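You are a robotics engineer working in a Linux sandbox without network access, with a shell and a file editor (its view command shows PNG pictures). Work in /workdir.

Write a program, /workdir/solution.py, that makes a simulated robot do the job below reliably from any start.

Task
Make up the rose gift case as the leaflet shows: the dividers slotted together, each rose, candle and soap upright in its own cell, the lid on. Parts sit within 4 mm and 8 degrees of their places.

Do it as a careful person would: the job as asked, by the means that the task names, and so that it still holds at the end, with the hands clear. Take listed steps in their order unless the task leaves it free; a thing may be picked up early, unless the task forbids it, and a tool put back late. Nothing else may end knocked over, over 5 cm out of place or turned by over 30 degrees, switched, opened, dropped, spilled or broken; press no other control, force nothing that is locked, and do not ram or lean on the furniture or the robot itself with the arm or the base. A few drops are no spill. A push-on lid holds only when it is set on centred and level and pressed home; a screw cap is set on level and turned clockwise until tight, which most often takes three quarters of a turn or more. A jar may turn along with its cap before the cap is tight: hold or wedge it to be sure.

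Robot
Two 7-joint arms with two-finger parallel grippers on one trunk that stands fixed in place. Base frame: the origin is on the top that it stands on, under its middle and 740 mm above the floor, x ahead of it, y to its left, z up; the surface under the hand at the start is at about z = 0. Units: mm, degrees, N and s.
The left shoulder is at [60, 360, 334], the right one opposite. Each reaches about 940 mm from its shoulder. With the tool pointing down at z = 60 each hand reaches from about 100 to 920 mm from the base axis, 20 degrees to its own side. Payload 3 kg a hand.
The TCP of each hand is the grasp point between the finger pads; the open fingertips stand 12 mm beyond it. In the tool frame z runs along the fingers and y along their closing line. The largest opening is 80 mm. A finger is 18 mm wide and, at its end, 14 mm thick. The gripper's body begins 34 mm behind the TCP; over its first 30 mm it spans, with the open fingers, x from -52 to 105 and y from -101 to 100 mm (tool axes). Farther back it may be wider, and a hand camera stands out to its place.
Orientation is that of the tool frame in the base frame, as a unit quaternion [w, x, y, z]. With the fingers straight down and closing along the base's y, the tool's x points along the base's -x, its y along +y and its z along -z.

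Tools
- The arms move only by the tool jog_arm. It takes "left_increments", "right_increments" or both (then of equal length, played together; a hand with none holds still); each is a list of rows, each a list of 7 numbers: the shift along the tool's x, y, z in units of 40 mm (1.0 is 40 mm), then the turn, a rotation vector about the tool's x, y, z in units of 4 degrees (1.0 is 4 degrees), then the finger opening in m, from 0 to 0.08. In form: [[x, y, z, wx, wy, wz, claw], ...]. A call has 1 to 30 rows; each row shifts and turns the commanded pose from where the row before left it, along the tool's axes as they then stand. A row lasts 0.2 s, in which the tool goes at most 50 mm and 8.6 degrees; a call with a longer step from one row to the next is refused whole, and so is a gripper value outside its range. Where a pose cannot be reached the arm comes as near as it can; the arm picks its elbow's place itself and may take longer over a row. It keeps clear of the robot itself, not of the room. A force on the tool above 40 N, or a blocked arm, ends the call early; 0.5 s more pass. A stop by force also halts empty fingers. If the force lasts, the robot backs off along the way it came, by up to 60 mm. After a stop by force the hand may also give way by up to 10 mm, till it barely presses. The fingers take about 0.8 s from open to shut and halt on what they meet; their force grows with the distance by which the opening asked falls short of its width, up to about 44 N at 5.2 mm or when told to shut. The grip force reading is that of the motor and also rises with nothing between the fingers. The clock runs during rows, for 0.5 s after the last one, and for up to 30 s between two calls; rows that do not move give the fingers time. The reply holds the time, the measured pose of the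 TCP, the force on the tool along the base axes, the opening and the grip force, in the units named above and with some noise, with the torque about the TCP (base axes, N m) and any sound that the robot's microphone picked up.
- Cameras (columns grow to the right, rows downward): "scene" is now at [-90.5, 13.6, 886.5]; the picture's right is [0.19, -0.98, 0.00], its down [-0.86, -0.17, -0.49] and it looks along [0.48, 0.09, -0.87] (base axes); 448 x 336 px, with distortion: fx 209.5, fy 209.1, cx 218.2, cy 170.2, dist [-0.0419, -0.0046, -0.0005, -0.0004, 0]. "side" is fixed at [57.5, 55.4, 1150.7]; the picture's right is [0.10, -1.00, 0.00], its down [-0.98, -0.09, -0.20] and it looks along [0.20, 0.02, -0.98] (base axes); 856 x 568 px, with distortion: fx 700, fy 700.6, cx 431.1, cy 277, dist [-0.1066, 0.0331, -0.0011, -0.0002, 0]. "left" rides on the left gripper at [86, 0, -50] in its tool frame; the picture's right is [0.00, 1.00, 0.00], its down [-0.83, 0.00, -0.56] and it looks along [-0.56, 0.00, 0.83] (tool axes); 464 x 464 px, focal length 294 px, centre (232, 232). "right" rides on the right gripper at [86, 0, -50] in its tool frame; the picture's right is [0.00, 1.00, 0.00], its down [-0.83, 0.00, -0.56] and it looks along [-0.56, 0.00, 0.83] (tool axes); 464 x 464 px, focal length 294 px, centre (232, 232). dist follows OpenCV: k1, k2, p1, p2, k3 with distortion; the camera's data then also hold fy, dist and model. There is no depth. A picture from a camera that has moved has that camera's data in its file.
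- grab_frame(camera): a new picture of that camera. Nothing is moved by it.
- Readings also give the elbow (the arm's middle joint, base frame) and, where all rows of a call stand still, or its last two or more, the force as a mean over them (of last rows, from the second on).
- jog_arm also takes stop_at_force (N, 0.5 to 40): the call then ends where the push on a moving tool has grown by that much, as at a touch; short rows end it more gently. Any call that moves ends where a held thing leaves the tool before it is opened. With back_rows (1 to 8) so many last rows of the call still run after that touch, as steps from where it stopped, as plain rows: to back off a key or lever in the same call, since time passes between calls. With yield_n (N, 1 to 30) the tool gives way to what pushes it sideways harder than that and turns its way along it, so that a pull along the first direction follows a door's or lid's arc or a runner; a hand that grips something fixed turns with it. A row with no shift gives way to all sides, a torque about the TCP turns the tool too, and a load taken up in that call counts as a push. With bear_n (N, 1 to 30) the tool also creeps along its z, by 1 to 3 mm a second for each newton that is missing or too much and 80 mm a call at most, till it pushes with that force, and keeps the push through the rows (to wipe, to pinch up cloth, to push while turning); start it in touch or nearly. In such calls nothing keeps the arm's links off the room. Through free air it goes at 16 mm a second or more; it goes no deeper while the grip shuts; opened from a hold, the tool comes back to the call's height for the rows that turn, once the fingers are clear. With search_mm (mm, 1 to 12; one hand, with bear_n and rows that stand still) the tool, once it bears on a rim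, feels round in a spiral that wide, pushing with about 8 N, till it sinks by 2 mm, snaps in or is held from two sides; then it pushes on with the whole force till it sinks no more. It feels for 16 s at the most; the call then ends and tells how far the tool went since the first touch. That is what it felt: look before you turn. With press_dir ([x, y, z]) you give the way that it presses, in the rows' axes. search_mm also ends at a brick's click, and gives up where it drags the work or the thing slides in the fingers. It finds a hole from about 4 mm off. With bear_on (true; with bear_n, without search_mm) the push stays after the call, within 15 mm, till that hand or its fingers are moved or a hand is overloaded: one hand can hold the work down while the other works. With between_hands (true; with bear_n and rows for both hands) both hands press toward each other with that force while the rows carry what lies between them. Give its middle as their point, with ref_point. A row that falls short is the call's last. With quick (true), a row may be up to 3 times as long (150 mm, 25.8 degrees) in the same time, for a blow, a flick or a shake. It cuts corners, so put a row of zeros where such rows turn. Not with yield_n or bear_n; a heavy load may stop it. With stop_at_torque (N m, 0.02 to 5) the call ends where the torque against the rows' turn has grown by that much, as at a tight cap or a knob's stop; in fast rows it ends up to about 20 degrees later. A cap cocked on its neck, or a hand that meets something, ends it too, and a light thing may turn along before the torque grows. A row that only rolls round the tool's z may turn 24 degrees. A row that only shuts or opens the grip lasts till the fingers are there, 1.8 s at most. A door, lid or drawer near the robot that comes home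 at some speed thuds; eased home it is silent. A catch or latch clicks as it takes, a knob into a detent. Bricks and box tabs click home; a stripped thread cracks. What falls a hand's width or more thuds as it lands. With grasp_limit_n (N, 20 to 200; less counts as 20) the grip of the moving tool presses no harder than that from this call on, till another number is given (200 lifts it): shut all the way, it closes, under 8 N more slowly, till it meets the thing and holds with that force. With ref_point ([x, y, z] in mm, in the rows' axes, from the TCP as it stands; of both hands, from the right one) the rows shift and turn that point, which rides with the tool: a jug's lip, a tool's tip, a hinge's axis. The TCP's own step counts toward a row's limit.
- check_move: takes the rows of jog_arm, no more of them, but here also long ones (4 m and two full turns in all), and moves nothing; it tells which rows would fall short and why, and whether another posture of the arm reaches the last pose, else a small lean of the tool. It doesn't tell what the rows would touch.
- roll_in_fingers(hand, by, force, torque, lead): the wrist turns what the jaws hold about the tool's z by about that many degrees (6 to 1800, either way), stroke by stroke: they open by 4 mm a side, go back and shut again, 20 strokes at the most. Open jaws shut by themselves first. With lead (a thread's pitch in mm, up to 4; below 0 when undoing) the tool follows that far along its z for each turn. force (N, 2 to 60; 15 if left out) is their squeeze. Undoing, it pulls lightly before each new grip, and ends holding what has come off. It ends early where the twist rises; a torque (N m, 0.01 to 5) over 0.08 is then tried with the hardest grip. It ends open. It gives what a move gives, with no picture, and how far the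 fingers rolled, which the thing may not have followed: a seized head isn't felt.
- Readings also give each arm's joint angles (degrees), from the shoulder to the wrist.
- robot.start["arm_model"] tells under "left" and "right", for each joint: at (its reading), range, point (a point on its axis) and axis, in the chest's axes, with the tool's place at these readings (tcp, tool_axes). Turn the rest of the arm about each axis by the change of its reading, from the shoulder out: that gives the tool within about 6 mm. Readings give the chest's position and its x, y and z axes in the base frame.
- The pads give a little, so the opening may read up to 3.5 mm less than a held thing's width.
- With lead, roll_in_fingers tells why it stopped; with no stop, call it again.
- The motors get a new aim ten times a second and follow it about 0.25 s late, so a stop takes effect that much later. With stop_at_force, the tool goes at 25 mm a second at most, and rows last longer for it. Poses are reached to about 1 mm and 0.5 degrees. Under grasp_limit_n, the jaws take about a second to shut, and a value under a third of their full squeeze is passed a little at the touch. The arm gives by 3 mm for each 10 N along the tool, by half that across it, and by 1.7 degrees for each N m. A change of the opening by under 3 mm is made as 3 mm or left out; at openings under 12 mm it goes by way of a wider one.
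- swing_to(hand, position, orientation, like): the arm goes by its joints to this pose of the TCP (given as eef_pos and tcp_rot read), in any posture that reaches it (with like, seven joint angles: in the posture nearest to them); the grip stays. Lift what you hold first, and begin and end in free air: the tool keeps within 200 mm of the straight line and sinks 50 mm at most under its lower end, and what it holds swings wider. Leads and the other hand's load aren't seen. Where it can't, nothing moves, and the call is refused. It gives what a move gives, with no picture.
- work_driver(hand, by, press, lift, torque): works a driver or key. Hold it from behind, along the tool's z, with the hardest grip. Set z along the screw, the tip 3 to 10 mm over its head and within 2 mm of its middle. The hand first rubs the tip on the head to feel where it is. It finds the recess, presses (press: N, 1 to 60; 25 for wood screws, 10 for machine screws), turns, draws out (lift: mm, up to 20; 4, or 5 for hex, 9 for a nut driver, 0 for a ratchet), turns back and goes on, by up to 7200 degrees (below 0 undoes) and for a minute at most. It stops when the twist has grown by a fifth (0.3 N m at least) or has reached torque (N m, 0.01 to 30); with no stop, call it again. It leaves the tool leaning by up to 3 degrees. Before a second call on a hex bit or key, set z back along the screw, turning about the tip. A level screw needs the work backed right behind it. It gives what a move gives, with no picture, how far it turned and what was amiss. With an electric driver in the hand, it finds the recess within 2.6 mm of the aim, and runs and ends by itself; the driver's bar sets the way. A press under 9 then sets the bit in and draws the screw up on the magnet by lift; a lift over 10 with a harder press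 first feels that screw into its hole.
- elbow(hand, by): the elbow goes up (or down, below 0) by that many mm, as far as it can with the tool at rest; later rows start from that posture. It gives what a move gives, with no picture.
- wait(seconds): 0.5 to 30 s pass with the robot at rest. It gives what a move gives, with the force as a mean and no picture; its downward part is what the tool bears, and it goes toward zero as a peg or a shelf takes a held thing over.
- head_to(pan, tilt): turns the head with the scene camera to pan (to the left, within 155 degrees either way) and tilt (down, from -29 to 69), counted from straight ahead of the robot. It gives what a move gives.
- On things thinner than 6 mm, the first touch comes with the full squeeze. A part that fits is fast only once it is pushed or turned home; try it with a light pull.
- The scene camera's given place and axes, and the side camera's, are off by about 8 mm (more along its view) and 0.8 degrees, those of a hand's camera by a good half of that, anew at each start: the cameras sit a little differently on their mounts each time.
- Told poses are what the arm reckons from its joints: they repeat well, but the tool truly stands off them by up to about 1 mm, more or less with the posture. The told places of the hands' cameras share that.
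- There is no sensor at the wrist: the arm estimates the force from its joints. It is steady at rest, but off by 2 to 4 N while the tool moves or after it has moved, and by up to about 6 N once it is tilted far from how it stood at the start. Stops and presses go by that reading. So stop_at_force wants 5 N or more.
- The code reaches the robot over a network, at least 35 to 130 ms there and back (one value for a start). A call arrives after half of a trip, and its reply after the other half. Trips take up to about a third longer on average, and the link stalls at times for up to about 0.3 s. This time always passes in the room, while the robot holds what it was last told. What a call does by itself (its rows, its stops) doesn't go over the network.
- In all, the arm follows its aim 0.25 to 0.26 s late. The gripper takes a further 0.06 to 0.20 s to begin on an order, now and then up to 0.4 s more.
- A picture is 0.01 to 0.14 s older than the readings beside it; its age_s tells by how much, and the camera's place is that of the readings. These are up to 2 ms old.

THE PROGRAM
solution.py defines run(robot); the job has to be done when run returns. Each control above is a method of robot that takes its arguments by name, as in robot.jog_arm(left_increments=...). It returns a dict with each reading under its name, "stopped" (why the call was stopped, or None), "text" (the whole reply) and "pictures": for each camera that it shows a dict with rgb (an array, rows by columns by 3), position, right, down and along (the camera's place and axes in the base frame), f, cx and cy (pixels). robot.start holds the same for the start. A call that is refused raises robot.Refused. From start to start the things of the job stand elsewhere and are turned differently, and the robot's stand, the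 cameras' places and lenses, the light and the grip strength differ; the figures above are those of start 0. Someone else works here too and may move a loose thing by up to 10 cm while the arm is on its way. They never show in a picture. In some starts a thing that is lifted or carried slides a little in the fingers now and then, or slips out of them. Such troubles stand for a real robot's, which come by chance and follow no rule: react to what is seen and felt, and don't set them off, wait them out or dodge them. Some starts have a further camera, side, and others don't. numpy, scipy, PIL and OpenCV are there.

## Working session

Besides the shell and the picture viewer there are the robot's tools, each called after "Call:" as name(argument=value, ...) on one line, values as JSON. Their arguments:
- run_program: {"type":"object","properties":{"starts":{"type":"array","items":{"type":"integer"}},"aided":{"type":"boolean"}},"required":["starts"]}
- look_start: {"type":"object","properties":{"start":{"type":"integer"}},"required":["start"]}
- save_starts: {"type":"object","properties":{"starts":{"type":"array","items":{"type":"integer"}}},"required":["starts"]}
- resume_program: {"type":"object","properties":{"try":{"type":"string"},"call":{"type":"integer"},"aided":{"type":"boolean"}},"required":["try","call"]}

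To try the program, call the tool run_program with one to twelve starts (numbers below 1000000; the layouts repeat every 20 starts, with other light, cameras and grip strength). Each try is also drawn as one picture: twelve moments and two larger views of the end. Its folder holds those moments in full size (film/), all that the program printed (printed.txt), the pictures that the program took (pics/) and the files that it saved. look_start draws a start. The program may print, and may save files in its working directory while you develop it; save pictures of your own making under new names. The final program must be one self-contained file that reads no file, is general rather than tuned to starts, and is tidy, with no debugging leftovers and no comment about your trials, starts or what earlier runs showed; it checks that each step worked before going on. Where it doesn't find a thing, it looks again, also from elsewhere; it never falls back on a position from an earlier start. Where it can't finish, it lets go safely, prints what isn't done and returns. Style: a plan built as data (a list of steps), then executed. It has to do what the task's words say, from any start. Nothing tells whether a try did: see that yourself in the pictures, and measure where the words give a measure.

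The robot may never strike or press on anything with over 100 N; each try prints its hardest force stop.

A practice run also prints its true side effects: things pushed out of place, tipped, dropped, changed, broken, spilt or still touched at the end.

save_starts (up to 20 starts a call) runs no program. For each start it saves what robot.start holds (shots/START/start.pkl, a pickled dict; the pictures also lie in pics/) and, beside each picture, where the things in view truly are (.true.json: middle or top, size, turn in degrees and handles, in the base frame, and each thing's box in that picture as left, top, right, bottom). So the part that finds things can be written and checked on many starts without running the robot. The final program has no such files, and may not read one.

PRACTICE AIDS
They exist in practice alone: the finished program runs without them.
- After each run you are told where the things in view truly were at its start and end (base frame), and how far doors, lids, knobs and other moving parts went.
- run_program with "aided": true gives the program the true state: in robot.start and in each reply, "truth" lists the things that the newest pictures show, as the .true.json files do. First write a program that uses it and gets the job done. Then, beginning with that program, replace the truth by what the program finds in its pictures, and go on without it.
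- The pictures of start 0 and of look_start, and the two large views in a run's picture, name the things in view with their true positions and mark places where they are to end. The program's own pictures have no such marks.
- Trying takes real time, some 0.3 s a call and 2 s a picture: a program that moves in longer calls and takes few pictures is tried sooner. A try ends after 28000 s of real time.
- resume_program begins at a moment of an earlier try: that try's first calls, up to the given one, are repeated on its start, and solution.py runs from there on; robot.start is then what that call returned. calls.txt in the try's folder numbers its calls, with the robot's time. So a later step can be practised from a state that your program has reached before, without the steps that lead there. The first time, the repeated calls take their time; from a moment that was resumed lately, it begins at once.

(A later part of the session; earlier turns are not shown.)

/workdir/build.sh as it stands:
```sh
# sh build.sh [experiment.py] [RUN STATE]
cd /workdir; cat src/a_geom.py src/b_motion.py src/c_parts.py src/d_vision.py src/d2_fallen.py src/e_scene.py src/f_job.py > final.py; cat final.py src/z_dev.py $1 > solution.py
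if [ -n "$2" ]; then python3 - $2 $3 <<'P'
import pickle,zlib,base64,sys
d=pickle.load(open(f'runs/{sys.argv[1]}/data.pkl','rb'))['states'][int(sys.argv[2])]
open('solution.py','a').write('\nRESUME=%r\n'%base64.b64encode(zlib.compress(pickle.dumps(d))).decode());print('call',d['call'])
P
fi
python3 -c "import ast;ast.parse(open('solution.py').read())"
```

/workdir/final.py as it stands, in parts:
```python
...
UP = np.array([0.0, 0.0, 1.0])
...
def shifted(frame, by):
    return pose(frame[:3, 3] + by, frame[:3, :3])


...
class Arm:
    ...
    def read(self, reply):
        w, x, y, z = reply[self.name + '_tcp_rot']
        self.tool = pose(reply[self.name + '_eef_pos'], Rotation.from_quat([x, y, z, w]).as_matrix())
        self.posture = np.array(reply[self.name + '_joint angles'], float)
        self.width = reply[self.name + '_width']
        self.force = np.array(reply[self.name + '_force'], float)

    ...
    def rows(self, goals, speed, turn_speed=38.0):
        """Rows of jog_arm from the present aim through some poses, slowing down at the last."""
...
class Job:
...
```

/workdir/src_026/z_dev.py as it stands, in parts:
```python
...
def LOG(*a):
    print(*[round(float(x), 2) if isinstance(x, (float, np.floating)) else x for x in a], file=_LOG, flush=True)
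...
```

Call:
run_program(starts=[20,33,35,31,28,32,37,23,24,26,27,30], aided=true)

```text
start 20: the program ran to its end; ended at 1721 s after 1135 calls; force stops 0; side effects: none; picture: runs/026_start20/film.png
truly, at the start (base frame, mm): gift case middle [346.0, 92.0, 16.0], turned 98.0 degrees; long divider middle [228.0, 427.0, 21.0], turned -93.0 degrees; short divider middle [209.0, -179.0, 21.0], turned -96.0 degrees; long divider middle [268.0, 424.0, 21.0], turned -93.0 degrees; short divider middle [248.0, -184.0, 21.0], turned -96.0 degrees; votive candle middle [316.0, -112.0, 28.0], turned -96.0 degrees; votive candle middle [308.0, -190.0, 28.0], turned -96.0 degrees; rose bloom middle [285.0, -278.0, 29.0], turned -172.0 degrees; rose bloom middle [384.0, -99.0, 29.0], turned 162.0 degrees; rose bloom middle [410.0, -184.0, 29.0], turned 94.0 degrees; rose bloom middle [385.0, -310.0, 29.0], turned 15.0 degrees; round soap middle [457.0, -111.0, 27.0], turned -83.0 degrees; round soap middle [478.0, -176.0, 27.0], turned -25.0 degrees; rose bloom middle [510.0, -308.0, 18.0], turned 123.0 degrees; clear case lid middle [444.0, 492.0, 47.0], turned -118.0 degrees; gift case leaflet middle [635.0, 113.0, 133.0], turned -92.0 degrees
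truly, at the end (base frame, mm): gift case middle [347.0, 93.0, 16.0], turned 98.0 degrees; long divider middle [320.0, 89.0, 18.0], turned 98.0 degrees; short divider middle [351.0, 62.0, 18.0], turned 8.0 degrees; long divider middle [374.0, 96.0, 18.0], turned -82.0 degrees; short divider middle [343.0, 123.0, 18.0], turned -172.0 degrees; votive candle middle [355.0, 31.0, 25.0], turned -14.0 degrees; votive candle middle [337.0, 154.0, 25.0], turned -160.0 degrees; rose bloom middle [410.0, 39.0, 26.0], turned -92.0 degrees; rose bloom middle [284.0, 145.0, 26.0], turned 172.0 degrees; rose bloom middle [392.0, 159.0, 26.0], turned 107.0 degrees; rose bloom middle [298.0, 26.0, 26.0], turned 36.0 degrees; round soap middle [400.0, 99.0, 24.0], turned -73.0 degrees; round soap middle [292.0, 84.0, 24.0], turned 46.0 degrees; rose bloom middle [345.0, 92.0, 26.0], turned -156.0 degrees; clear case lid middle [347.0, 94.0, 52.0], turned 98.0 degrees
long divider at (0, 0.5): the right arm fell short by 48 mm and 0 degrees
long divider at (0, 0.5): the right arm fell short by 42 mm and 0 degrees
long divider at (0, 0.5): the right arm fell short by 38 mm and 0 degrees
looking for a long divider: the right hand cannot look at [248. 435.   0.]
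long divider at (0, 0.5): the right arm fell short by 40 mm and 0 degrees
long divider at (0, 0.5): the right arm fell short by 42 mm and 0 degrees
long divider at (0, 0.5): the right arm fell short by 37 mm and 0 degrees
looking for a long divider: the right hand cannot look at [228. 426.   0.]
long divider at (0, -0.5): no long divider is to be seen
candle at (-1, 0): the candle is not where it was
white rose at (0, 0): the right arm stopped in row 10 (right hand): the held thing left the tool; the commanded pose is now the measured one
The gift case is made up.

start 33: the program ran to its end; ended at 1025 s after 721 calls; force stops 0; side effects: none; picture: runs/026_start33/film.png
truly, at the start (base frame, mm): gift case middle [234.0, 5.0, 16.0], turned 104.0 degrees; long divider middle [165.0, 296.0, 21.0], turned -89.0 degrees; short divider middle [174.0, -301.0, 21.0], turned -86.0 degrees; long divider middle [205.0, 297.0, 21.0], turned -89.0 degrees; short divider middle [214.0, -299.0, 21.0], turned -86.0 degrees; votive candle middle [269.0, -217.0, 28.0], turned -86.0 degrees; votive candle middle [260.0, -297.0, 28.0], turned -60.0 degrees; rose bloom middle [280.0, -372.0, 29.0], turned -86.0 degrees; rose bloom middle [329.0, -134.0, 18.0], turned -174.0 degrees; rose bloom middle [339.0, -271.0, 29.0], turned 52.0 degrees; rose bloom middle [355.0, -440.0, 18.0], turned 1.0 degrees; round soap middle [414.0, -206.0, 27.0], turned -86.0 degrees; round soap middle [464.0, -283.0, 24.0], turned -91.0 degrees; rose bloom middle [346.0, -348.0, 29.0], turned -128.0 degrees; clear case lid middle [375.0, 386.0, 47.0], turned 53.0 degrees; gift case leaflet middle [589.0, 10.0, 133.0], turned -91.0 degrees
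truly, at the end (base frame, mm): gift case middle [234.0, 5.0, 16.0], turned 104.0 degrees; long divider middle [260.0, 11.0, 18.0], turned -76.0 degrees; short divider middle [241.0, -25.0, 18.0], turned -166.0 degrees; long divider middle [207.0, -2.0, 18.0], turned -76.0 degrees; short divider middle [226.0, 34.0, 18.0], turned -166.0 degrees; votive candle middle [246.0, -55.0, 25.0], turned -129.0 degrees; votive candle middle [218.0, 64.0, 25.0], turned 137.0 degrees; rose bloom middle [272.0, 77.0, 26.0], turned -150.0 degrees; rose bloom middle [195.0, -68.0, 26.0], turned -58.0 degrees; rose bloom middle [166.0, 50.0, 26.0], turned -6.0 degrees; rose bloom middle [301.0, -41.0, 26.0], turned 8.0 degrees; round soap middle [179.0, -10.0, 24.0], turned 180.0 degrees; round soap middle [287.0, 17.0, 24.0], turned -42.0 degrees; rose bloom middle [233.0, 3.0, 26.0], turned -171.0 degrees; clear case lid middle [233.0, 4.0, 52.0], turned -76.0 degrees
The gift case is made up.

start 35: the program ran to its end; ended at 934 s after 691 calls; force stops 0; side effects: none; picture: runs/026_start35/film.png
truly, at the start (base frame, mm): gift case middle [321.0, 4.0, 16.0], turned 5.0 degrees; long divider middle [199.0, 275.0, 21.0], turned -90.0 degrees; short divider middle [216.0, -359.0, 21.0], turned -91.0 degrees; long divider middle [239.0, 275.0, 21.0], turned -90.0 degrees; short divider middle [256.0, -360.0, 21.0], turned -91.0 degrees; votive candle middle [325.0, -246.0, 28.0], turned -121.0 degrees; votive candle middle [316.0, -361.0, 28.0], turned -91.0 degrees; rose bloom middle [325.0, -437.0, 29.0], turned 82.0 degrees; rose bloom middle [387.0, -254.0, 29.0], turned 14.0 degrees; rose bloom middle [389.0, -363.0, 29.0], turned -91.0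 degrees; rose bloom middle [387.0, -441.0, 29.0], turned -91.0 degrees; round soap middle [470.0, -248.0, 27.0], turned -71.0 degrees; round soap middle [462.0, -364.0, 27.0], turned -91.0 degrees; rose bloom middle [460.0, -442.0, 29.0], turned -91.0 degrees; clear case lid middle [403.0, 359.0, 47.0], turned 151.0 degrees; gift case leaflet middle [622.0, -74.0, 133.0], turned -91.0 degrees
truly, at the end (base frame, mm): gift case middle [321.0, 4.0, 16.0], turned 5.0 degrees; long divider middle [324.0, -23.0, 18.0], turned -175.0 degrees; short divider middle [291.0, 1.0, 18.0], turned -85.0 degrees; long divider middle [319.0, 32.0, 18.0], turned 5.0 degrees; short divider middle [351.0, 7.0, 18.0], turned 95.0 degrees; votive candle middle [382.0, 11.0, 25.0], turned -97.0 degrees; votive candle middle [260.0, -1.0, 25.0], turned -148.0 degrees; rose bloom middle [264.0, -57.0, 26.0], turned -95.0 degrees; rose bloom middle [387.0, -44.0, 26.0], turned 52.0 degrees; rose bloom middle [377.0, 65.0, 26.0], turned -68.0 degrees; rose bloom middle [255.0, 54.0, 26.0], turned 1.0 degrees; round soap middle [326.0, -50.0, 24.0], turned -39.0 degrees; round soap middle [316.0, 59.0, 24.0], turned 1.0 degrees; rose bloom middle [322.0, 5.0, 26.0], turned -44.0 degrees; clear case lid middle [321.0, 4.0, 52.0], turned -174.0 degrees
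long divider at (0, -0.5): the long divider is off its place
The gift case is made up.

start 31: the program ran to its end; ended at 1170 s after 796 calls; force stops 0; side effects: none; picture: runs/026_start31/film.png
truly, at the start (base frame, mm): gift case middle [348.0, 11.0, 16.0], turned 114.0 degrees; long divider middle [200.0, 340.0, 21.0], turned -103.0 degrees; short divider middle [213.0, -287.0, 21.0], turned -89.0 degrees; long divider middle [239.0, 331.0, 21.0], turned -103.0 degrees; short divider middle [253.0, -287.0, 21.0], turned -89.0 degrees; votive candle middle [297.0, -185.0, 28.0], turned 128.0 degrees; votive candle middle [316.0, -303.0, 28.0], turned -14.0 degrees; rose bloom middle [325.0, -399.0, 29.0], turned 157.0 degrees; rose bloom middle [378.0, -181.0, 29.0], turned 89.0 degrees; rose bloom middle [408.0, -263.0, 29.0], turned 9.0 degrees; rose bloom middle [386.0, -363.0, 29.0], turned -89.0 degrees; round soap middle [458.0, -207.0, 27.0], turned -89.0 degrees; round soap middle [502.0, -283.0, 25.0], turned -108.0 degrees; rose bloom middle [459.0, -363.0, 29.0], turned -89.0 degrees; clear case lid middle [394.0, 378.0, 48.0], turned 91.0 degrees; gift case leaflet middle [621.0, 9.0, 133.0], turned -87.0 degrees
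truly, at the end (base frame, mm): gift case middle [348.0, 11.0, 16.0], turned 114.0 degrees; long divider middle [373.0, 22.0, 18.0], turned -66.0 degrees; short divider middle [360.0, -17.0, 18.0], turned -156.0 degrees; long divider middle [323.0, 0.0, 18.0], turned 114.0 degrees; short divider middle [336.0, 39.0, 18.0], turned 24.0 degrees; votive candle middle [372.0, -45.0, 25.0], turned 5.0 degrees; votive candle middle [323.0, 67.0, 25.0], turned -47.0 degrees; rose bloom middle [322.0, -67.0, 26.0], turned 168.0 degrees; rose bloom middle [423.0, -22.0, 26.0], turned 40.0 degrees; rose bloom middle [273.0, 45.0, 26.0], turned 45.0 degrees; rose bloom middle [375.0, 89.0, 26.0], turned -138.0 degrees; round soap middle [296.0, -10.0, 24.0], turned -18.0 degrees; round soap middle [397.0, 33.0, 24.0], turned -34.0 degrees; rose bloom middle [347.0, 9.0, 26.0], turned -114.0 degrees; clear case lid middle [349.0, 11.0, 52.0], turned -66.0 degrees
long divider at (0, -0.5): the long divider is off its place
candle at (-1, 0): the fingers did not shut on the lid
The gift case is made up.

start 28: the program ran to its end; ended at 947 s after 709 calls; force stops 0; side effects: none; picture: runs/026_start28/film.png
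truly, at the start (base frame, mm): gift case middle [370.0, -70.0, 16.0], turned 1.0 degrees; long divider middle [221.0, 192.0, 21.0], turned -77.0 degrees; short divider middle [210.0, -330.0, 21.0], turned -91.0 degrees; long divider middle [260.0, 201.0, 21.0], turned -77.0 degrees; short divider middle [250.0, -330.0, 21.0], turned -91.0 degrees; votive candle middle [315.0, -186.0, 24.0], turned -23.0 degrees; votive candle middle [310.0, -331.0, 28.0], turned -91.0 degrees; rose bloom middle [292.0, -448.0, 29.0], turned 31.0 degrees; rose bloom middle [399.0, -187.0, 22.0], turned 67.0 degrees; rose bloom middle [386.0, -313.0, 29.0], turned -177.0 degrees; rose bloom middle [381.0, -434.0, 29.0], turned -135.0 degrees; round soap middle [456.0, -254.0, 27.0], turned -91.0 degrees; round soap middle [456.0, -332.0, 27.0], turned -91.0 degrees; rose bloom middle [484.0, -421.0, 29.0], turned 100.0 degrees; clear case lid middle [445.0, 310.0, 46.0], turned 101.0 degrees; gift case leaflet middle [637.0, -50.0, 133.0], turned -90.0 degrees
truly, at the end (base frame, mm): gift case middle [370.0, -69.0, 16.0], turned 1.0 degrees; long divider middle [370.0, -42.0, 18.0], turned -179.0 degrees; short divider middle [340.0, -70.0, 18.0], turned 91.0 degrees; long divider middle [371.0, -97.0, 18.0], turned -179.0 degrees; short divider middle [401.0, -69.0, 18.0], turned -89.0 degrees; votive candle middle [311.0, -71.0, 25.0], turned -173.0 degrees; votive candle middle [431.0, -68.0, 25.0], turned -27.0 degrees; rose bloom middle [308.0, -18.0, 26.0], turned -32.0 degrees; rose bloom middle [311.0, -127.0, 26.0], turned 46.0 degrees; rose bloom middle [430.0, -13.0, 26.0], turned -158.0 degrees; rose bloom middle [433.0, -123.0, 26.0], turned -17.0 degrees; round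 soap middle [372.0, -123.0, 24.0], turned -61.0 degrees; round soap middle [370.0, -14.0, 24.0], turned -33.0 degrees; rose bloom middle [370.0, -70.0, 26.0], turned 158.0 degrees; clear case lid middle [371.0, -70.0, 52.0], turned 2.0 degrees
The gift case is made up.

start 32: the program ran to its end; ended at 815 s after 625 calls; force stops 0; side effects: none; picture: runs/026_start32/film.png
truly, at the start (base frame, mm): gift case middle [356.0, -48.0, 16.0], turned -2.0 degrees; long divider middle [206.0, 247.0, 21.0], turned -77.0 degrees; short divider middle [230.0, -330.0, 21.0], turned -90.0 degrees; long divider middle [245.0, 256.0, 21.0], turned -77.0 degrees; short divider middle [270.0, -330.0, 21.0], turned -90.0 degrees; votive candle middle [330.0, -252.0, 28.0], turned -90.0 degrees; votive candle middle [330.0, -330.0, 28.0], turned -90.0 degrees; rose bloom middle [337.0, -394.0, 29.0], turned 93.0 degrees; rose bloom middle [403.0, -252.0, 29.0], turned -90.0 degrees; rose bloom middle [403.0, -330.0, 29.0], turned -90.0 degrees; rose bloom middle [403.0, -408.0, 29.0], turned -90.0 degrees; round soap middle [491.0, -212.0, 27.0], turned -160.0 degrees; round soap middle [499.0, -358.0, 27.0], turned -65.0 degrees; rose bloom middle [482.0, -432.0, 29.0], turned 93.0 degrees; clear case lid middle [373.0, 360.0, 48.0], turned 102.0 degrees; gift case leaflet middle [638.0, -34.0, 133.0], turned -89.0 degrees
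truly, at the end (base frame, mm): gift case middle [356.0, -48.0, 16.0], turned -2.0 degrees; long divider middle [357.0, -20.0, 18.0], turned 178.0 degrees; short divider middle [387.0, -49.0, 18.0], turned -92.0 degrees; long divider middle [355.0, -75.0, 18.0], turned 178.0 degrees; short divider middle [326.0, -46.0, 18.0], turned -92.0 degrees; votive candle middle [417.0, -51.0, 25.0], turned -73.0 degrees; votive candle middle [295.0, -47.0, 25.0], turned -155.0 degrees; rose bloom middle [298.0, 9.0, 26.0], turned 28.0 degrees; rose bloom middle [419.0, 5.0, 26.0], turned -73.0 degrees; rose bloom middle [292.0, -103.0, 26.0], turned -170.0 degrees; rose bloom middle [414.0, -104.0, 26.0], turned 25.0 degrees; round soap middle [354.0, -102.0, 24.0], turned -90.0 degrees; round soap middle [358.0, 8.0, 24.0], turned 5.0 degrees; rose bloom middle [357.0, -47.0, 26.0], turned -167.0 degrees; clear case lid middle [355.0, -47.0, 52.0], turned -2.0 degrees
white rose at (0, 0): the white rose is not where it was
The gift case is made up.

start 37: the program ran to its end; ended at 814 s after 635 calls; force stops 0; side effects: none; picture: runs/026_start37/film.png
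truly, at the start (base frame, mm): gift case middle [376.0, 53.0, 16.0], turned -83.0 degrees; long divider middle [214.0, 305.0, 21.0], turned -74.0 degrees; short divider middle [230.0, -230.0, 21.0], turned -90.0 degrees; long divider middle [252.0, 316.0, 21.0], turned -74.0 degrees; short divider middle [270.0, -230.0, 21.0], turned -90.0 degrees; votive candle middle [419.0, -94.0, 24.0], turned 6.0 degrees; votive candle middle [330.0, -230.0, 28.0], turned -90.0 degrees; rose bloom middle [341.0, -332.0, 29.0], turned -37.0 degrees; rose bloom middle [403.0, -152.0, 29.0], turned -90.0 degrees; rose bloom middle [403.0, -230.0, 29.0], turned -90.0 degrees; rose bloom middle [488.0, -294.0, 29.0], turned -179.0 degrees; round soap middle [492.0, -141.0, 27.0], turned 120.0 degrees; round soap middle [497.0, -221.0, 27.0], turned -118.0 degrees; rose bloom middle [470.0, -383.0, 18.0], turned -1.0 degrees; clear case lid middle [387.0, 354.0, 48.0], turned -74.0 degrees; gift case leaflet middle [633.0, 45.0, 133.0], turned -90.0 degrees
truly, at the end (base frame, mm): gift case middle [376.0, 54.0, 16.0], turned -83.0 degrees; long divider middle [403.0, 57.0, 18.0], turned -83.0 degrees; short divider middle [380.0, 24.0, 18.0], turned -173.0 degrees; long divider middle [349.0, 50.0, 18.0], turned -83.0 degrees; short divider middle [373.0, 84.0, 18.0], turned 7.0 degrees; votive candle middle [384.0, -7.0, 25.0], turned 56.0 degrees; votive candle middle [368.0, 114.0, 25.0], turned -25.0 degrees; rose bloom middle [438.0, 0.0, 26.0], turned -3.0 degrees; rose bloom middle [313.0, 107.0, 26.0], turned -65.0 degrees; rose bloom middle [329.0, -14.0, 26.0], turned -70.0 degrees; rose bloom middle [422.0, 119.0, 26.0], turned -139.0 degrees; round soap middle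 [319.0, 46.0, 24.0], turned 146.0 degrees; round soap middle [431.0, 60.0, 24.0], turned -94.0 degrees; rose bloom middle [376.0, 53.0, 26.0], turned -33.0 degrees; clear case lid middle [376.0, 53.0, 52.0], turned -83.0 degrees
The gift case is made up.

start 23: the program ran to its end; ended at 869 s after 670 calls; force stops 0; side effects: none; picture: runs/026_start23/film.png
truly, at the start (base frame, mm): gift case middle [309.0, -58.0, 16.0], turned -61.0 degrees; long divider middle [205.0, 216.0, 21.0], turned -79.0 degrees; short divider middle [220.0, -395.0, 21.0], turned -89.0 degrees; long divider middle [244.0, 223.0, 21.0], turned -79.0 degrees; short divider middle [260.0, -394.0, 21.0], turned -89.0 degrees; votive candle middle [296.0, -312.0, 28.0], turned -75.0 degrees; votive candle middle [320.0, -393.0, 28.0], turned -89.0 degrees; rose bloom middle [306.0, -500.0, 29.0], turned 78.0 degrees; rose bloom middle [392.0, -314.0, 29.0], turned -89.0 degrees; rose bloom middle [393.0, -392.0, 29.0], turned -89.0 degrees; rose bloom middle [394.0, -470.0, 29.0], turned -89.0 degrees; round soap middle [458.0, -333.0, 27.0], turned -11.0 degrees; round soap middle [466.0, -391.0, 27.0], turned -89.0 degrees; rose bloom middle [467.0, -469.0, 29.0], turned -89.0 degrees; clear case lid middle [372.0, 263.0, 48.0], turned -89.0 degrees; gift case leaflet middle [620.0, -75.0, 133.0], turned -90.0 degrees
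truly, at the end (base frame, mm): gift case middle [309.0, -60.0, 16.0], turned -61.0 degrees; long divider middle [285.0, -74.0, 18.0], turned -61.0 degrees; short divider middle [324.0, -87.0, 18.0], turned 29.0 degrees; long divider middle [333.0, -47.0, 18.0], turned 119.0 degrees; short divider middle [294.0, -33.0, 18.0], turned 29.0 degrees; votive candle middle [279.0, -6.0, 25.0], turned -57.0 degrees; votive candle middle [338.0, -113.0, 25.0], turned -117.0 degrees; rose bloom middle [386.0, -88.0, 26.0], turned 32.0 degrees; rose bloom middle [232.0, -31.0, 26.0], turned -132.0 degrees; rose bloom middle [329.0, 21.0, 26.0], turned -131.0 degrees; rose bloom middle [292.0, -140.0, 26.0], turned -106.0 degrees; round soap middle [262.0, -85.0, 24.0], turned -53.0 degrees; round soap middle [356.0, -34.0, 24.0], turned -63.0 degrees; rose bloom middle [308.0, -61.0, 26.0], turned -95.0 degrees; clear case lid middle [309.0, -60.0, 52.0], turned -61.0 degrees
The gift case is made up.

start 24: the program ran to its end; ended at 1185 s after 820 calls; force stops 0; side effects: none; picture: runs/026_start24/film.png
truly, at the start (base frame, mm): gift case middle [352.0, -18.0, 16.0], turned 163.0 degrees; long divider middle [206.0, 342.0, 21.0], turned -99.0 degrees; short divider middle [224.0, -329.0, 21.0], turned -87.0 degrees; long divider middle [246.0, 336.0, 21.0], turned -99.0 degrees; short divider middle [264.0, -327.0, 21.0], turned -87.0 degrees; votive candle middle [291.0, -193.0, 25.0], turned -172.0 degrees; votive candle middle [371.0, -258.0, 28.0], turned -83.0 degrees; rose bloom middle [310.0, -356.0, 29.0], turned 31.0 degrees; rose bloom middle [354.0, -204.0, 29.0], turned 3.0 degrees; rose bloom middle [302.0, -269.0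, 29.0], turned -10.0 degrees; rose bloom middle [382.0, -395.0, 29.0], turned -87.0 degrees; round soap middle [453.0, -246.0, 27.0], turned -170.0 degrees; round soap middle [524.0, -410.0, 23.0], turned 20.0 degrees; rose bloom middle [450.0, -422.0, 29.0], turned -120.0 degrees; clear case lid middle [384.0, 315.0, 48.0], turned -99.0 degrees; gift case leaflet middle [623.0, -38.0, 133.0], turned -90.0 degrees
truly, at the end (base frame, mm): gift case middle [352.0, -18.0, 16.0], turned 163.0 degrees; long divider middle [360.0, 8.0, 18.0], turned 163.0 degrees; short divider middle [380.0, -28.0, 18.0], turned 73.0 degrees; long divider middle [343.0, -45.0, 18.0], turned -17.0 degrees; short divider middle [323.0, -9.0, 18.0], turned -107.0 degrees; votive candle middle [410.0, -35.0, 25.0], turned -171.0 degrees; votive candle middle [293.0, 0.0, 25.0], turned -82.0 degrees; rose bloom middle [309.0, 52.0, 26.0], turned 46.0 degrees; rose bloom middle [277.0, -52.0, 26.0], turned 4.0 degrees; rose bloom middle [394.0, -88.0, 26.0], turned 59.0 degrees; rose bloom middle [426.0, 17.0, 26.0], turned -71.0 degrees; round soap middle [336.0, -71.0, 24.0], turned -146.0 degrees; round soap middle [369.0, 35.0, 24.0], turned 116.0 degrees; rose bloom middle [350.0, -19.0, 26.0], turned -52.0 degrees; clear case lid middle [352.0, -18.0, 52.0], turned 163.0 degrees
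short divider at (0.5, 0): the fingers met something on their way to the short divider
soap at (0, -1): the soap is off its place
The gift case is made up.

start 26: the program ran to its end; ended at 1006 s after 763 calls; force stops 0; side effects: none; picture: runs/026_start26/film.png
truly, at the start (base frame, mm): gift case middle [313.0, 50.0, 16.0], turned -4.0 degrees; long divider middle [213.0, 325.0, 21.0], turned -83.0 degrees; short divider middle [227.0, -225.0, 21.0], turned -91.0 degrees; long divider middle [253.0, 330.0, 21.0], turned -83.0 degrees; short divider middle [267.0, -225.0, 21.0], turned -91.0 degrees; votive candle middle [328.0, -148.0, 28.0], turned -91.0 degrees; votive candle middle [305.0, -227.0, 28.0], turned 162.0 degrees; rose bloom middle [343.0, -321.0, 29.0], turned 88.0 degrees; rose bloom middle [401.0, -149.0, 29.0], turned -91.0 degrees; rose bloom middle [426.0, -243.0, 29.0], turned -156.0 degrees; rose bloom middle [399.0, -305.0, 29.0], turned -91.0 degrees; round soap middle [472.0, -108.0, 27.0], turned -44.0 degrees; round soap middle [502.0, -247.0, 27.0], turned -10.0 degrees; rose bloom middle [477.0, -340.0, 29.0], turned 46.0 degrees; clear case lid middle [419.0, 441.0, 46.0], turned 78.0 degrees; gift case leaflet middle [627.0, 14.0, 133.0], turned -90.0 degrees
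truly, at the end (base frame, mm): gift case middle [313.0, 50.0, 16.0], turned -4.0 degrees; long divider middle [316.0, 77.0, 18.0], turned -5.0 degrees; short divider middle [283.0, 53.0, 18.0], turned -94.0 degrees; long divider middle [311.0, 23.0, 18.0], turned -4.0 degrees; short divider middle [344.0, 47.0, 18.0], turned -94.0 degrees; votive candle middle [375.0, 45.0, 25.0], turned -77.0 degrees; votive candle middle [254.0, 53.0, 25.0], turned 79.0 degrees; rose bloom middle [248.0, 1.0, 26.0], turned -149.0 degrees; rose bloom middle [379.0, 100.0, 26.0], turned -32.0 degrees; rose bloom middle [256.0, 111.0, 26.0], turned -13.0 degrees; rose bloom middle [371.0, -10.0, 26.0], turned -2.0 degrees; round soap middle [309.0, -6.0, 24.0], turned -37.0 degrees; round soap middle [318.0, 104.0, 24.0], turned 12.0 degrees; rose bloom middle [313.0, 49.0, 26.0], turned 114.0 degrees; clear case lid middle [314.0, 49.0, 52.0], turned -4.0 degrees
white rose at (0, 0): the white rose is not where it was
red rose at (1, 1): the red rose is not where it was
red rose at (1, 1): the red rose is off its place
red rose at (-1, 1): the left arm stopped in row 3 (left hand): the held thing left the tool; the commanded pose is now the measured one
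The gift case is made up.

start 27: the program ran to its end; ended at 1078 s after 739 calls; force stops 0; side effects: none; picture: runs/026_start27/film.png
truly, at the start (base frame, mm): gift case middle [389.0, -7.0, 16.0], turned 6.0 degrees; long divider middle [207.0, 243.0, 21.0], turned -87.0 degrees; short divider middle [223.0, -278.0, 21.0], turned -91.0 degrees; long divider middle [247.0, 245.0, 21.0], turned -87.0 degrees; short divider middle [263.0, -279.0, 21.0], turned -91.0 degrees; votive candle middle [317.0, -170.0, 28.0], turned 113.0 degrees; votive candle middle [311.0, -259.0, 28.0], turned -115.0 degrees; rose bloom middle [310.0, -346.0, 29.0], turned 145.0 degrees; rose bloom middle [398.0, -204.0, 29.0], turned -91.0 degrees; rose bloom middle [394.0, -268.0, 29.0], turned 23.0 degrees; rose bloom middle [383.0, -399.0, 29.0], turned 3.0 degrees; round soap middle [484.0, -176.0, 27.0], turned 142.0 degrees; round soap middle [469.0, -284.0, 27.0], turned -91.0 degrees; rose bloom middle [466.0, -346.0, 29.0], turned -29.0 degrees; clear case lid middle [387.0, 253.0, 48.0], turned -87.0 degrees; gift case leaflet middle [624.0, 6.0, 133.0], turned -90.0 degrees
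truly, at the end (base frame, mm): gift case middle [389.0, -8.0, 16.0], turned 6.0 degrees; long divider middle [393.0, -36.0, 18.0], turned -174.0 degrees; short divider middle [359.0, -11.0, 18.0], turned 96.0 degrees; long divider middle [386.0, 19.0, 18.0], turned -174.0 degrees; short divider middle [420.0, -5.0, 18.0], turned -84.0 degrees; votive candle middle [328.0, -15.0, 25.0], turned -178.0 degrees; votive candle middle [451.0, -1.0, 25.0], turned -91.0 degrees; rose bloom middle [321.0, 40.0, 26.0], turned 134.0 degrees; rose bloom middle [444.0, 53.0, 26.0], turned -67.0 degrees; rose bloom middle [456.0, -56.0, 26.0], turned 47.0 degrees; rose bloom middle [335.0, -70.0, 26.0], turned -54.0 degrees; round soap middle [383.0, 46.0, 24.0], turned 175.0 degrees; round soap middle [395.0, -63.0, 24.0], turned -17.0 degrees; rose bloom middle [389.0, -8.0, 26.0], turned 20.0 degrees; clear case lid middle [390.0, -8.0, 52.0], turned -174.0 degrees
long divider at (0, -0.5): the right arm stopped in row 4 (right hand): the held thing left the tool; the commanded pose is now the measured one
soap at (0, -1): the fingers did not shut on the soap
lid: the right arm stopped in row 4 (right hand): the held thing left the tool; the commanded pose is now the measured one
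The gift case is made up.

start 30: the program ran to its end; ended at 926 s after 737 calls; force stops 0; side effects: none; picture: runs/026_start30/film.png
truly, at the start (base frame, mm): gift case middle [317.0, 53.0, 16.0], turned 90.0 degrees; long divider middle [233.0, 319.0, 21.0], turned -90.0 degrees; short divider middle [219.0, -229.0, 21.0], turned -89.0 degrees; long divider middle [273.0, 319.0, 21.0], turned -90.0 degrees; short divider middle [259.0, -229.0, 21.0], turned -89.0 degrees; votive candle middle [293.0, -71.0, 19.0], turned 179.0 degrees; votive candle middle [280.0, -362.0, 25.0], turned 10.0 degrees; rose bloom middle [313.0, -286.0, 29.0], turned 13.0 degrees; rose bloom middle [391.0, -149.0, 29.0], turned -89.0 degrees; rose bloom middle [392.0, -227.0, 29.0], turned -89.0 degrees; rose bloom middle [479.0, -315.0, 29.0], turned 87.0 degrees; round soap middle [464.0, -111.0, 27.0], turned 177.0 degrees; round soap middle [465.0, -206.0, 27.0], turned -125.0 degrees; rose bloom middle [309.0, -215.0, 29.0], turned 100.0 degrees; clear case lid middle [413.0, 318.0, 48.0], turned -90.0 degrees; gift case leaflet middle [640.0, 76.0, 133.0], turned -91.0 degrees
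truly, at the end (base frame, mm): gift case middle [317.0, 53.0, 16.0], turned 90.0 degrees; long divider middle [344.0, 53.0, 18.0], turned -91.0 degrees; short divider middle [316.0, 22.0, 18.0], turned 180.0 degrees; long divider middle [289.0, 53.0, 18.0], turned 90.0 degrees; short divider middle [317.0, 83.0, 18.0], turned 180.0 degrees; votive candle middle [315.0, -8.0, 25.0], turned -87.0 degrees; votive candle middle [318.0, 115.0, 25.0], turned -95.0 degrees; rose bloom middle [263.0, -8.0, 26.0], turned -44.0 degrees; rose bloom middle [371.0, 115.0, 26.0], turned -87.0 degrees; rose bloom middle [261.0, 113.0, 26.0], turned -132.0 degrees; rose bloom middle [371.0, -7.0, 26.0], turned 120.0 degrees; round soap middle [262.0, 54.0, 24.0], turned -165.0 degrees; round soap middle [372.0, 53.0, 24.0], turned -107.0 degrees; rose bloom middle [316.0, 54.0, 26.0], turned 112.0 degrees; clear case lid middle [316.0, 53.0, 52.0], turned -90.0 degrees
The gift case is made up.
```

```bash
cd /workdir; cat t9.py; cat runs/026_start20/printed.txt | tail -20; grep -n "TROUBLE" runs/026_start20/log.txt | cut -c1-150
```

```text
exec(open('dev.py').read())
NAME={'candle':'votive candle','soap':'round soap','red rose':'rose bloom','white rose':'rose bloom'}
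np.set_printoptions(precision=1)
for run in sys.argv[1:]:
  A=rep(run);print(run,{d['hand']:d['lens'] for d in A})
  for k in range(len(A)-1):
    d=list.__getitem__(A,k)
    if 'measure_hold' not in d['tag'] or d['held'][0] not in PROFILES: continue
    v=A[k];w=A[k+1];kind,hold=v.held;mine=v.tool@inverse(hold);R=v.tool[:3,:3]
    near=lambda v,p:min([t for t in v.truth if t['name']==NAME[kind]],key=lambda t:norm(t['centre']-p))
    t=near(v,carry(mine,20*UP))
    case=[x for x in w.things if x.kind=='case'][0].frame;tc=[x for x in v.truth if x['name']=='gift case'][0]
    th=[x for x in w.things if x.step and x.kind==kind][-1];te=near(w,th.middle());tcw=[x for x in w.truth if x['name']=='gift case'][0]
    place=np.array(tcw['centre'][:2])+(case[:2,:2]@(CELL*th.step[1]))
    f=lambda e:(np.r_[e[:2],0]@R)[:2]
    print(k,d['hand'][0],f'{kind:10}','hold err',f(t['centre']-carry(mine,20*UP)),round(t['centre'][2]-carry(mine,20*UP)[2]),t.get('tilt'),'case err',f(tc['centre']-case[:3,3]),'end err',f(te['centre'][:2]-place),'vs released',f(te['centre']-th.middle()))
long divider at (0, 0.5): the right arm fell short by 48 mm and 0 degrees
long divider at (0, 0.5): the right arm fell short by 42 mm and 0 degrees
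long divider at (0, 0.5): the right arm fell short by 38 mm and 0 degrees
looking for a long divider: the right hand cannot look at [248. 435.   0.]
long divider at (0, 0.5): the right arm fell short by 40 mm and 0 degrees
long divider at (0, 0.5): the right arm fell short by 42 mm and 0 degrees
long divider at (0, 0.5): the right arm fell short by 37 mm and 0 degrees
looking for a long divider: the right hand cannot look at [228. 426.   0.]
long divider at (0, -0.5): no long divider is to be seen
candle at (-1, 0): the candle is not where it was
white rose at (0, 0): the right arm stopped in row 10 (right hand): the held thing left the tool; the commanded pose is now the measured one
The gift case is made up.
59:TROUBLE the right arm fell short by 48 mm and 0 degrees 
118:TROUBLE the right arm fell short by 42 mm and 0 degrees 
181:TROUBLE the right arm fell short by 38 mm and 0 degrees 
187:TROUBLE the right hand cannot look at [248. 435.   0.] 
226:TROUBLE the right arm fell short by 40 mm and 0 degrees 
265:TROUBLE the right arm fell short by 42 mm and 0 degrees 
332:TROUBLE the right arm fell short by 37 mm and 0 degrees 
457:TROUBLE the right hand cannot look at [228. 426.   0.] 
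476:TROUBLE no long divider is to be seen 
738:TROUBLE the candle is not where it was 
923:TROUBLE the right arm stopped in row 10 (right hand): the held thing left the tool; the commanded pose is now the measured one 
```

```bash
cd /workdir; sed -n '/state 0 /,/state 3 /p' runs/026_start20/log.txt | cut -c1-220 | head -90
```

```text
  state 0 call 63 
  ## 64 swing r 78.2 [363.9 381.7 211.9] [ 47  64  29  47  11  73 104] 0 F [-1.8 -0.3  0.4] w 80.1  
  pic 16 attempt/find/look_around/pair_over
  ## 68 jog_a r 81.4 [270.4 413.9 237.8] [64 60 21 42 -9 77 90] 7 F [-0.1  0.3 -1.3] w 80.1  
  pic 17 attempt/find/look_around/pair_over
lid [442.9 487.6   7.8] 3.81 432 478
found [('lid', 443.0, 488.0, 8.0, 4), ('long divider', 269.0, 425.0, 21.0, 0), ('long divider', 229.0, 426.0, 21.0, 0)]
choose 91 [('r', 60), ('r', 53), ('r', 51), ('l', 10), ('l', 4), ('l', 21)]
hold right long divider [269.4 424.5  21. ] [-45.    0.   23.7] 168.0 180.0 [ 43.4  59.3  40.5  80.8 -44.9  43.8   9.2]
  ## 71 jog_a r 88.3 [270.3 414.  237.9] [64 60 21 42 -9 77 90] 2 F [ 0.1  0.1 -1.2] w 12.0  
  ## 72 swing r 90.3 [601.3 264.7 240.9] [ 37  59  34  50 -50  69  46] 0 F [-0.2  0.4 -2.1] w 12.0  
  ## 73 swing r 92.7 [266.1 370.9  90.6] [ 44  59  40  81 -44  44   9] 0 F [-0.3 -0.1 -1.7] w 12.0  
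  pic 18 attempt/take
divider [-0.   1.4  0.1] 90 90 -0.7
  ## 77 jog_a r 95.5 [265.2 370.9  88.6] [ 44  59  40  81 -44  43   9] 1 F [-0.6 -0.4 -1.7] w 12.0  
  ## 78 jog_a r 96.7 [265.1 372.6  78.9] [ 45  60  39  80 -44  43   9] 12 F [ 0.4 -0.8 -1.1] w 12.0  
TROUBLE the right arm fell short by 48 mm and 0 degrees 
  ## 79 jog_a r 98.7 [265.  372.4 129.8] [ 38  60  50  81 -52  51  12] 6 F [-0.7  0.2 -1.1] w 12.0  
===== long divider at (0, 0.5)
  state 1 call 79 
  ## 80 swing r 101.1 [551.1  85.1 501.5] [  7  11  43  88 -23  68  23] 0 F [-0.3 -0.5 -2.6] w 12.0  
  ## 81 swing r 103.9 [ 400.7 -468.9  559.8] [-13 -33  -3 117  -2  96   4] 0 F [-0.3 -0.2 -0.2] w 12.0  
  ## 82 swing l 106.1 [406.2 468.6 174.3] [ -7  12  -8 129  -2  86   9] 0 F [0.6 3.5 0.6] w 80.1  
  pic 19 <lambda>/look_for_divider/pair_over
  ## 85 swing l 110.5 [334.1 570.3 203.5] [ 51  -6 -90 138  -1  80 -50] 0 F [0.1 2.8 2.4] w 80.1  
  pic 20 <lambda>/look_for_divider/pair_over
  ## 89 jog_a l 113.5 [326.5 561.5 185.1] [  62  -10 -104  139    1   79  -18] 6 F [0.8 2.6 0.6] w 80.1  
  pic 21 <lambda>/look_for_divider/pair_over
  ## 92 swing l 117.9 [317.1 387.1 208. ] [ 66 -61 -66 160 -52  94  76] 0 F [0.1 2.  1.6] w 80.1  
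  pic 22 <lambda>/look_for_divider/pair_over
fallen? long divider 0.71 [268.1 424.   22.6] 1.18
  ## 95 swing l 128.9 [317.3 475.8 137.6] [ 41 -16 -73 156  -8  60  96] 0 F [0.3 0.7 0.5] w 80.1  
  pic 23 <lambda>/look_for_divider/pair_over
  ## 98 swing l 134.5 [328.1 510.6 142.4] [  64  -23 -102  145   -9   71  -50] 0 F [0.3 2.  0.8] w 80.1  
  pic 24 <lambda>/look_for_divider/pair_over
fallen! long divider 0.67 [268.3 424.7  23.8] 2.28 -0.01
===== long divider at (0, 0.5)
  state 2 call 100 
  ## 101 swing l 151.9 [377.9 439.4 209. ] [ 38  -4 -50 140  -4  81   9] 0 F [1.4 4.6 0.5] w 80.1  
  pic 25 attempt/find/look_around/pair_over
  ## swing_to REFUSED it found no way there; nothing moved
  ## from [ 38.  -4. -50. 140.  -4.  81.   9.] [378. 440. 209.] to [ 33. -86. -61. 168. -50.  96.  39.] [269. 446. 237.]
  ## 104 swing l 155.2 [299.7 459.9 247.2] [ 34 -42 -54 154 -25  87  22] 0 F [-0.1  1.9  0.6] w 80.1  
  ## swing_to REFUSED it found no way there; nothing moved
  ## from [ 34. -42. -54. 154. -25.  87.  22.] [300. 460. 247.] to [ 33. -86. -61. 168. -50.  96.  39.] [269. 446. 237.]
  ## 105 swing l 156.6 [276.3 458.4 243.5] [ 36 -65 -59 160 -39  93  32] 0 F [-0.4  0.4  0.5] w 80.1  
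  ## swing_to REFUSED it found no way there; nothing moved
  ## from [ 36. -65. -59. 160. -39.  93.  32.] [276. 458. 244.] to [ 33. -86. -61. 168. -50.  96.  39.] [269. 446. 237.]
  ## 106 swing l 157.6 [269.9 452.9 239.4] [ 31 -70 -57 165 -42  90  32] 0 F [3.2 1.3 0.6] w 80.1  
  ## swing_to REFUSED it found no way there; nothing moved
  ## from [ 31. -70. -57. 165. -42.  90.  32.] [270. 453. 239.] to [ 33. -86. -61. 168. -50.  96.  39.] [269. 446. 237.]
  ## 107 swing l 158.7 [269.4 451.3 238.9] [ 34 -78 -60 166 -46  95  37] 0 F [1.9 0.9 1.7] w 80.1  
  ## swing_to REFUSED it found no way there; nothing moved
  ## from [ 34. -78. -60. 166. -46.  95.  37.] [269. 451. 239.] to [ 33. -86. -61. 168. -50.  96.  39.] [269. 446. 237.]
  ## 108 swing l 159.6 [269.2 448.5 238. ] [ 31 -78 -59 167 -46  92  35] 0 F [2.2 2.5 1.2] w 80.1  
  ## swing_to REFUSED it found no way there; nothing moved
  ## from [ 31. -78. -59. 167. -46.  92.  35.] [269. 448. 238.] to [ 33. -86. -61. 168. -50.  96.  39.] [269. 446. 237.]
  ## 109 swing l 163.0 [326.7 444.8 258.6] [-26  -2  30 142 -27 103  41] 0 F [-2.4  1.2  2.6] w 80.1  
  ## 110 swing l 164.3 [339.3 362.1 205.7] [-40  16  52 135 -22 105  42] 0 F [-0.3  2.1  2. ] w 80.1  
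  ## 111 swing l 167.1 [257.8 383.8 170.4] [-112   60   97  157  -40   98   39] 0 F [-1.6  1.5  1.8] w 80.1  
  ## 112 swing l 168.9 [268.9 445.5 237.2] [-147   85  119  168  -50   96   39] 0 F [-0.2  1.8  1.6] w 80.1  
  pic 26 attempt/find/look_around/pair_over
lid [442.3 489.4   7.8] 3.5 421 518
found [('lid', 442.0, 489.0, 8.0, 4), ('long divider', 269.0, 426.0, 21.0, 0), ('long divider', 229.0, 426.0, 21.0, 0)]
choose 91 [('r', 46), ('r', 41), ('r', 40), ('l', 14), ('l', 33), ('l', 10)]
hold right long divider [269.  425.5  21. ] [-45.    0.   23.7] 168.0 180.0 [ 43.1  59.8  41.3  80.5 -45.7  44.3   9.3]
  ## 115 swing l 177.2 [277.  494.8 159.5] [-77  18  53 140 -20  95  16] 0 F [-2.4  2.2  0.4] w 80.1  
  ## 116 swing l 179.6 [399.7 469.9 560.1] [-27 -33   6 117   3  96  -1] 0 F [2.2 1.4 0.1] w 80.1  
  ## 117 jog_a r 181.3 [ 399.9 -470.3  559.8] [-13 -33  -4 117  -2  96   4] 2 F [ 0.1  0.3 -1.2] w 12.0  
  ## 118 swing r 183.8 [499.2 -14.1 246.4] [ 22  24  24  99 -18  86   5] 0 F [ 0.3  0.5 -0.3] w 12.0  
  ## 119 swing r 185.7 [265.9 372.2  90.8] [ 44  59  40  81 -44  43   9] 0 F [-0.7  1.1 -1.2] w 12.0  
  pic 27 attempt/take
divider [ 0.   0.8 -0.2] 87 90 -1.5
  ## 123 jog_a r 187.7 [265.1 371.   88.4] [ 44  59  40  81 -44  43   9] 1 F [-1.   0.5 -0.5] w 12.0  
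  ## 124 jog_a r 189.1 [265.3 373.   73.7] [ 45  61  39  80 -44  42   9] 12 F [-0.9  0.3 -1.2] w 12.0  
TROUBLE the right arm fell short by 42 mm and 0 degrees 
  ## 125 jog_a r 191.3 [265.5 372.7 129.3] [ 37  61  52  80 -53  51  12] 6 F [-1.8  0.1 -0.9] w 12.0  
===== long divider at (0, 0.5)
  state 3 call 125 
```

```bash
cd /workdir; sed -n '/state 3 /,/state 16 /p' runs/026_start20/log.txt | grep -B3 "fell short\|^hold\|gripped" | grep -v "pic\|^--" | cut -c1-200 | head -70; cat > x/g.py <<'E'

def MAIN(robot):
    job=Job(robot); arm=job.arms[0]; arm.read(robot.wait(seconds=0.5)); arm.aim=arm.tool; arm.opening=12.
    LOG(arm.tool, arm.posture)
    for sp in (2000.,):
        r=robot.check_move(right_increments=arm.rows([shifted(arm.aim,-58*UP)],sp,400.)); LOG(r['text'])
    r=robot.check_move(right_increments=arm.rows([shifted(arm.aim,-58*UP)],25)); LOG(r['text'])
    r=robot.jog_arm(right_increments=arm.rows([shifted(arm.aim,-58*UP)],25),stop_at_force=10); LOG(r['text'])
    arm.read(r);arm.aim=arm.tool
    r=robot.jog_arm(right_increments=arm.rows([shifted(arm.aim,-30*UP)],25)); LOG(r['text'])
E
sh build.sh x/g.py 026_start20 0
```

```text
lid [442.1 489.3   7.9] 3.5 400 520
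found [('lid', 442.0, 489.0, 8.0, 4), ('long divider', 269.0, 424.0, 21.0, 0), ('long divider', 229.0, 426.0, 21.0, 0)]
choose 91 [('r', 64), ('r', 50), ('r', 47), ('l', 8), ('l', 2), ('l', 20)]
hold right long divider [268.7 423.6  21. ] [-45.    0.   23.7] 168.0 180.0 [ 43.1  59.2  40.8  81.2 -45.2  43.8   9.2]
divider [ 0.   0.7 -0.2] 90 90 0.5
  ## 175 jog_a r 280.3 [265.8 371.4  88.9] [ 38  65  51  80 -57  49  14] 1 F [-0.6 -0.2 -0.7] w 12.0  
  ## 176 jog_a r 281.9 [265.7 374.5  69.6] [ 39  67  50  78 -58  48  14] 12 F [-1.2  0.1 -1.9] w 12.0  
TROUBLE the right arm fell short by 38 mm and 0 degrees 
lid [442.3 489.4   7.5] 3.44 406 519
found [('lid', 442.0, 489.0, 8.0, 3), ('long divider', 269.0, 426.0, 21.0, 0), ('long divider', 229.0, 426.0, 21.0, 0)]
choose 93 [('r', 53), ('r', 54), ('r', 52), ('l', 22), ('l', -4), ('l', -4)]
hold right long divider [268.8 425.6  21. ] [-45.    0.   27.7] 168.0 180.0 [ 35.5  67.4  55.1  79.1 -61.2  51.9  14.6]
divider [ 0.   0.6 -0.2] 88 90 -1.5
  ## 211 jog_a r 340.1 [265.6 371.3  92.4] [ 37  66  52  80 -58  50  14] 1 F [-1.   0.5 -1.4] w 12.0  
  ## 212 jog_a r 341.6 [265.  374.3  75.3] [ 38  68  51  78 -59  49  14] 12 F [-0.3  0.7 -1.3] w 12.0  
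TROUBLE the right arm fell short by 40 mm and 0 degrees 
lid [442.3 489.3   7.3] 3.43 564 613
found [('lid', 442.0, 489.0, 7.0, 3), ('long divider', 269.0, 426.0, 21.0, 0), ('long divider', 229.0, 427.0, 21.0, 0)]
choose 90 [('r', 59), ('r', 46), ('r', 47), ('l', 20), ('l', 18), ('l', 9)]
hold right long divider [268.8 425.6  21. ] [-45.    0.   23.7] 168.0 180.0 [ 43.1  59.8  41.4  80.5 -45.8  44.3   9.3]
divider [ 0.   0.7 -0.2] 89 90 -1.5
  ## 251 jog_a r 428.3 [265.  371.1  88.8] [ 50  55  30  82 -33  40   4] 1 F [-0.1  0.  -0.6] w 12.0  
  ## 252 jog_a r 429.7 [265.6 373.8  73. ] [ 51  57  30  80 -33  39   4] 12 F [-1.2 -0.2 -1.3] w 12.0  
TROUBLE the right arm fell short by 42 mm and 0 degrees 
lid [442.3 489.4   7.6] 3.41 531 602
found [('lid', 442.0, 489.0, 8.0, 3), ('long divider', 269.0, 426.0, 21.0, 0), ('long divider', 229.0, 427.0, 21.0, 0)]
choose 90 [('r', 47), ('r', 41), ('r', 43), ('l', 8), ('l', 29), ('l', 6)]
hold right long divider [269.  425.5  21. ] [-45.   0.  28.] 180.0 180.0 [ 42.1  77.1  64.3  60.6 -65.4  75.    9.6]
  ## 290 swing l 515.6 [399.9 469.8 560.3] [-27 -33   6 117   3  96  -2] 0 F [1.  1.2 2.4] w 80.1  
  ## 291 jog_a r 517.4 [ 399.9 -469.9  559.8] [-13 -33  -3 117  -2  96   4] 2 F [-0.4  0.3 -1.9] w 12.0  
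  ## 293 jog_a r 519.0 [ 421.6 -476.7  620.4] [-12 -25  -4 101  -2 104   4] 3 F [ 0.1 -0.3 -1.4] w 12.0  
hold right long divider [269.  425.5  21. ] [-45.   0.  24.] 180.0 180.0 [ 42.1  77.7  64.6  60.5 -66.1  74.9   9.7]
  ## 294 jog_a r 520.4 [ 421.3 -476.7  620.4] [-13 -25  -4 101  -2 104   4] 2 F [ 0.1 -0.4 -1.5] w 12.0  
  ## 296 jog_a r 522.0 [ 421.6 -477.5  680.1] [-12 -20  -4  86  -2 113   4] 3 F [-0.5  0.5 -1.4] w 12.0  
hold right long divider [269.  425.5  21. ] [-45.    0.   23.7] 168.0 180.0 [ 49.7  55.4  31.3  81.5 -33.8  40.3   4. ]
divider [ 0.   1.1 -0.2] 88 90 -1.7
  ## 303 jog_a r 531.2 [265.6 371.   87.4] [ 44  59  39  81 -44  43   9] 1 F [-1.2 -0.3 -2. ] w 12.0  
  ## 304 jog_a r 532.8 [265.9 374.7  68. ] [ 45  62  38  79 -44  42   8] 12 F [-0.9  0.2 -1.7] w 12.0  
TROUBLE the right arm fell short by 37 mm and 0 degrees 
===== long divider at (0, 0.5)
  state 12 call 329 
choose 110 [('r', 68), ('r', 27), ('r', 61), ('l', 33), ('l', 56), ('l', 51)]
hold right long divider [268.4 424.8  24.5] [-72.   -0.2  22. ] 177.33 180.0 [ 33.8  76.8  68.5  72.8 -70.5  73.6  14.3]
  ## 330 swing l 605.3 [399.8 469.7 560.2] [-36 -34  12 117   7  96  -5] 0 F [1.3 1.6 1. ] w 80.1  
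  ## 331 jog_a r 606.5 [ 399.7 -470.2  559.9] [-13 -33  -3 117  -2  96   4] 2 F [ 0.3  0.  -0.9] w 20.1  
  ## 333 jog_a r 608.3 [ 422.5 -477.4  620.1] [-13 -25  -4 102  -2 104   4] 3 F [ 0.8 -0.2 -0.8] w 20.1  
hold right long divider [268.4 424.8  24.5] [-72.   -0.3  28. ] 177.33 180.0 [ 33.8  76.   68.4  73.  -69.7  73.7  14.2]
  ## 334 jog_a r 609.7 [ 422.3 -477.4  619.9] [-13 -25  -4 102  -2 104   4] 2 F [ 0.6 -0.3 -0.8] w 20.1  
  ## 336 jog_a r 611.5 [ 422.3 -476.8  679.9] [-12 -20  -4  86  -2 113   3] 3 F [-0.6  0.1 -2.3] w 20.1  
hold left long divider [268.4 424.8  24.5] [72. -0. 28.] 180.0 -0.0 [  29.7   13.9  -76.4  158.  -136.3  -22.1   -0.3]
  ## 346 jog_a l 625.7 [271.4 497.4  40.4] [ -43   14  -10  162 -113   -5  -32] 1 F [-1.2  1.4  2.5] w 19.5  
  ## 347 jog_a l 626.5 [270.8 495.5  40.4] [ -39   14  -14  163 -110   -6  -36] 1 F [2.3 1.5 0.2] w 19.5  
  ## 348 jog_a l 628.0 [270.8 495.6  40.4] [ -39   14  -14  163 -110   -6  -36] 2 F [2.1 1.7 0.8] w 2.1  
gripped 2.1
lid [442.5 489.3   7.5] 3.42 293 369
found [('lid', 442.0, 489.0, 8.0, 3), ('long divider', 229.0, 426.0, 21.0, 0)]
choose 58 [('l', 13), ('l', 16), ('l', 6)]
hold left long divider [229.  426.5  21. ] [60.  -0.  27.7] 168.0 -0.0 [ -23.2   13.1  -30.5  153.4 -151.6  -28.5    6.7]
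  ## 378 jog_a l 694.1 [231.  485.5  36.1] [ -36   23  -20  155 -136  -20  -13] 12 F [ 1.  -0.1  1.4] w 12.0  
  ## 379 jog_a l 694.9 [230.6 486.4  36. ] [ -37   22  -20  155 -135  -19  -14] 1 F [0.8 1.9 0.7] w 12.0  
  ## 380 jog_a l 696.1 [230.8 486.4  36. ] [ -37   22  -20  155 -135  -19  -14] 2 F [1.4 2.  0.9] w 2.4  
gripped 2.4
call 63
```

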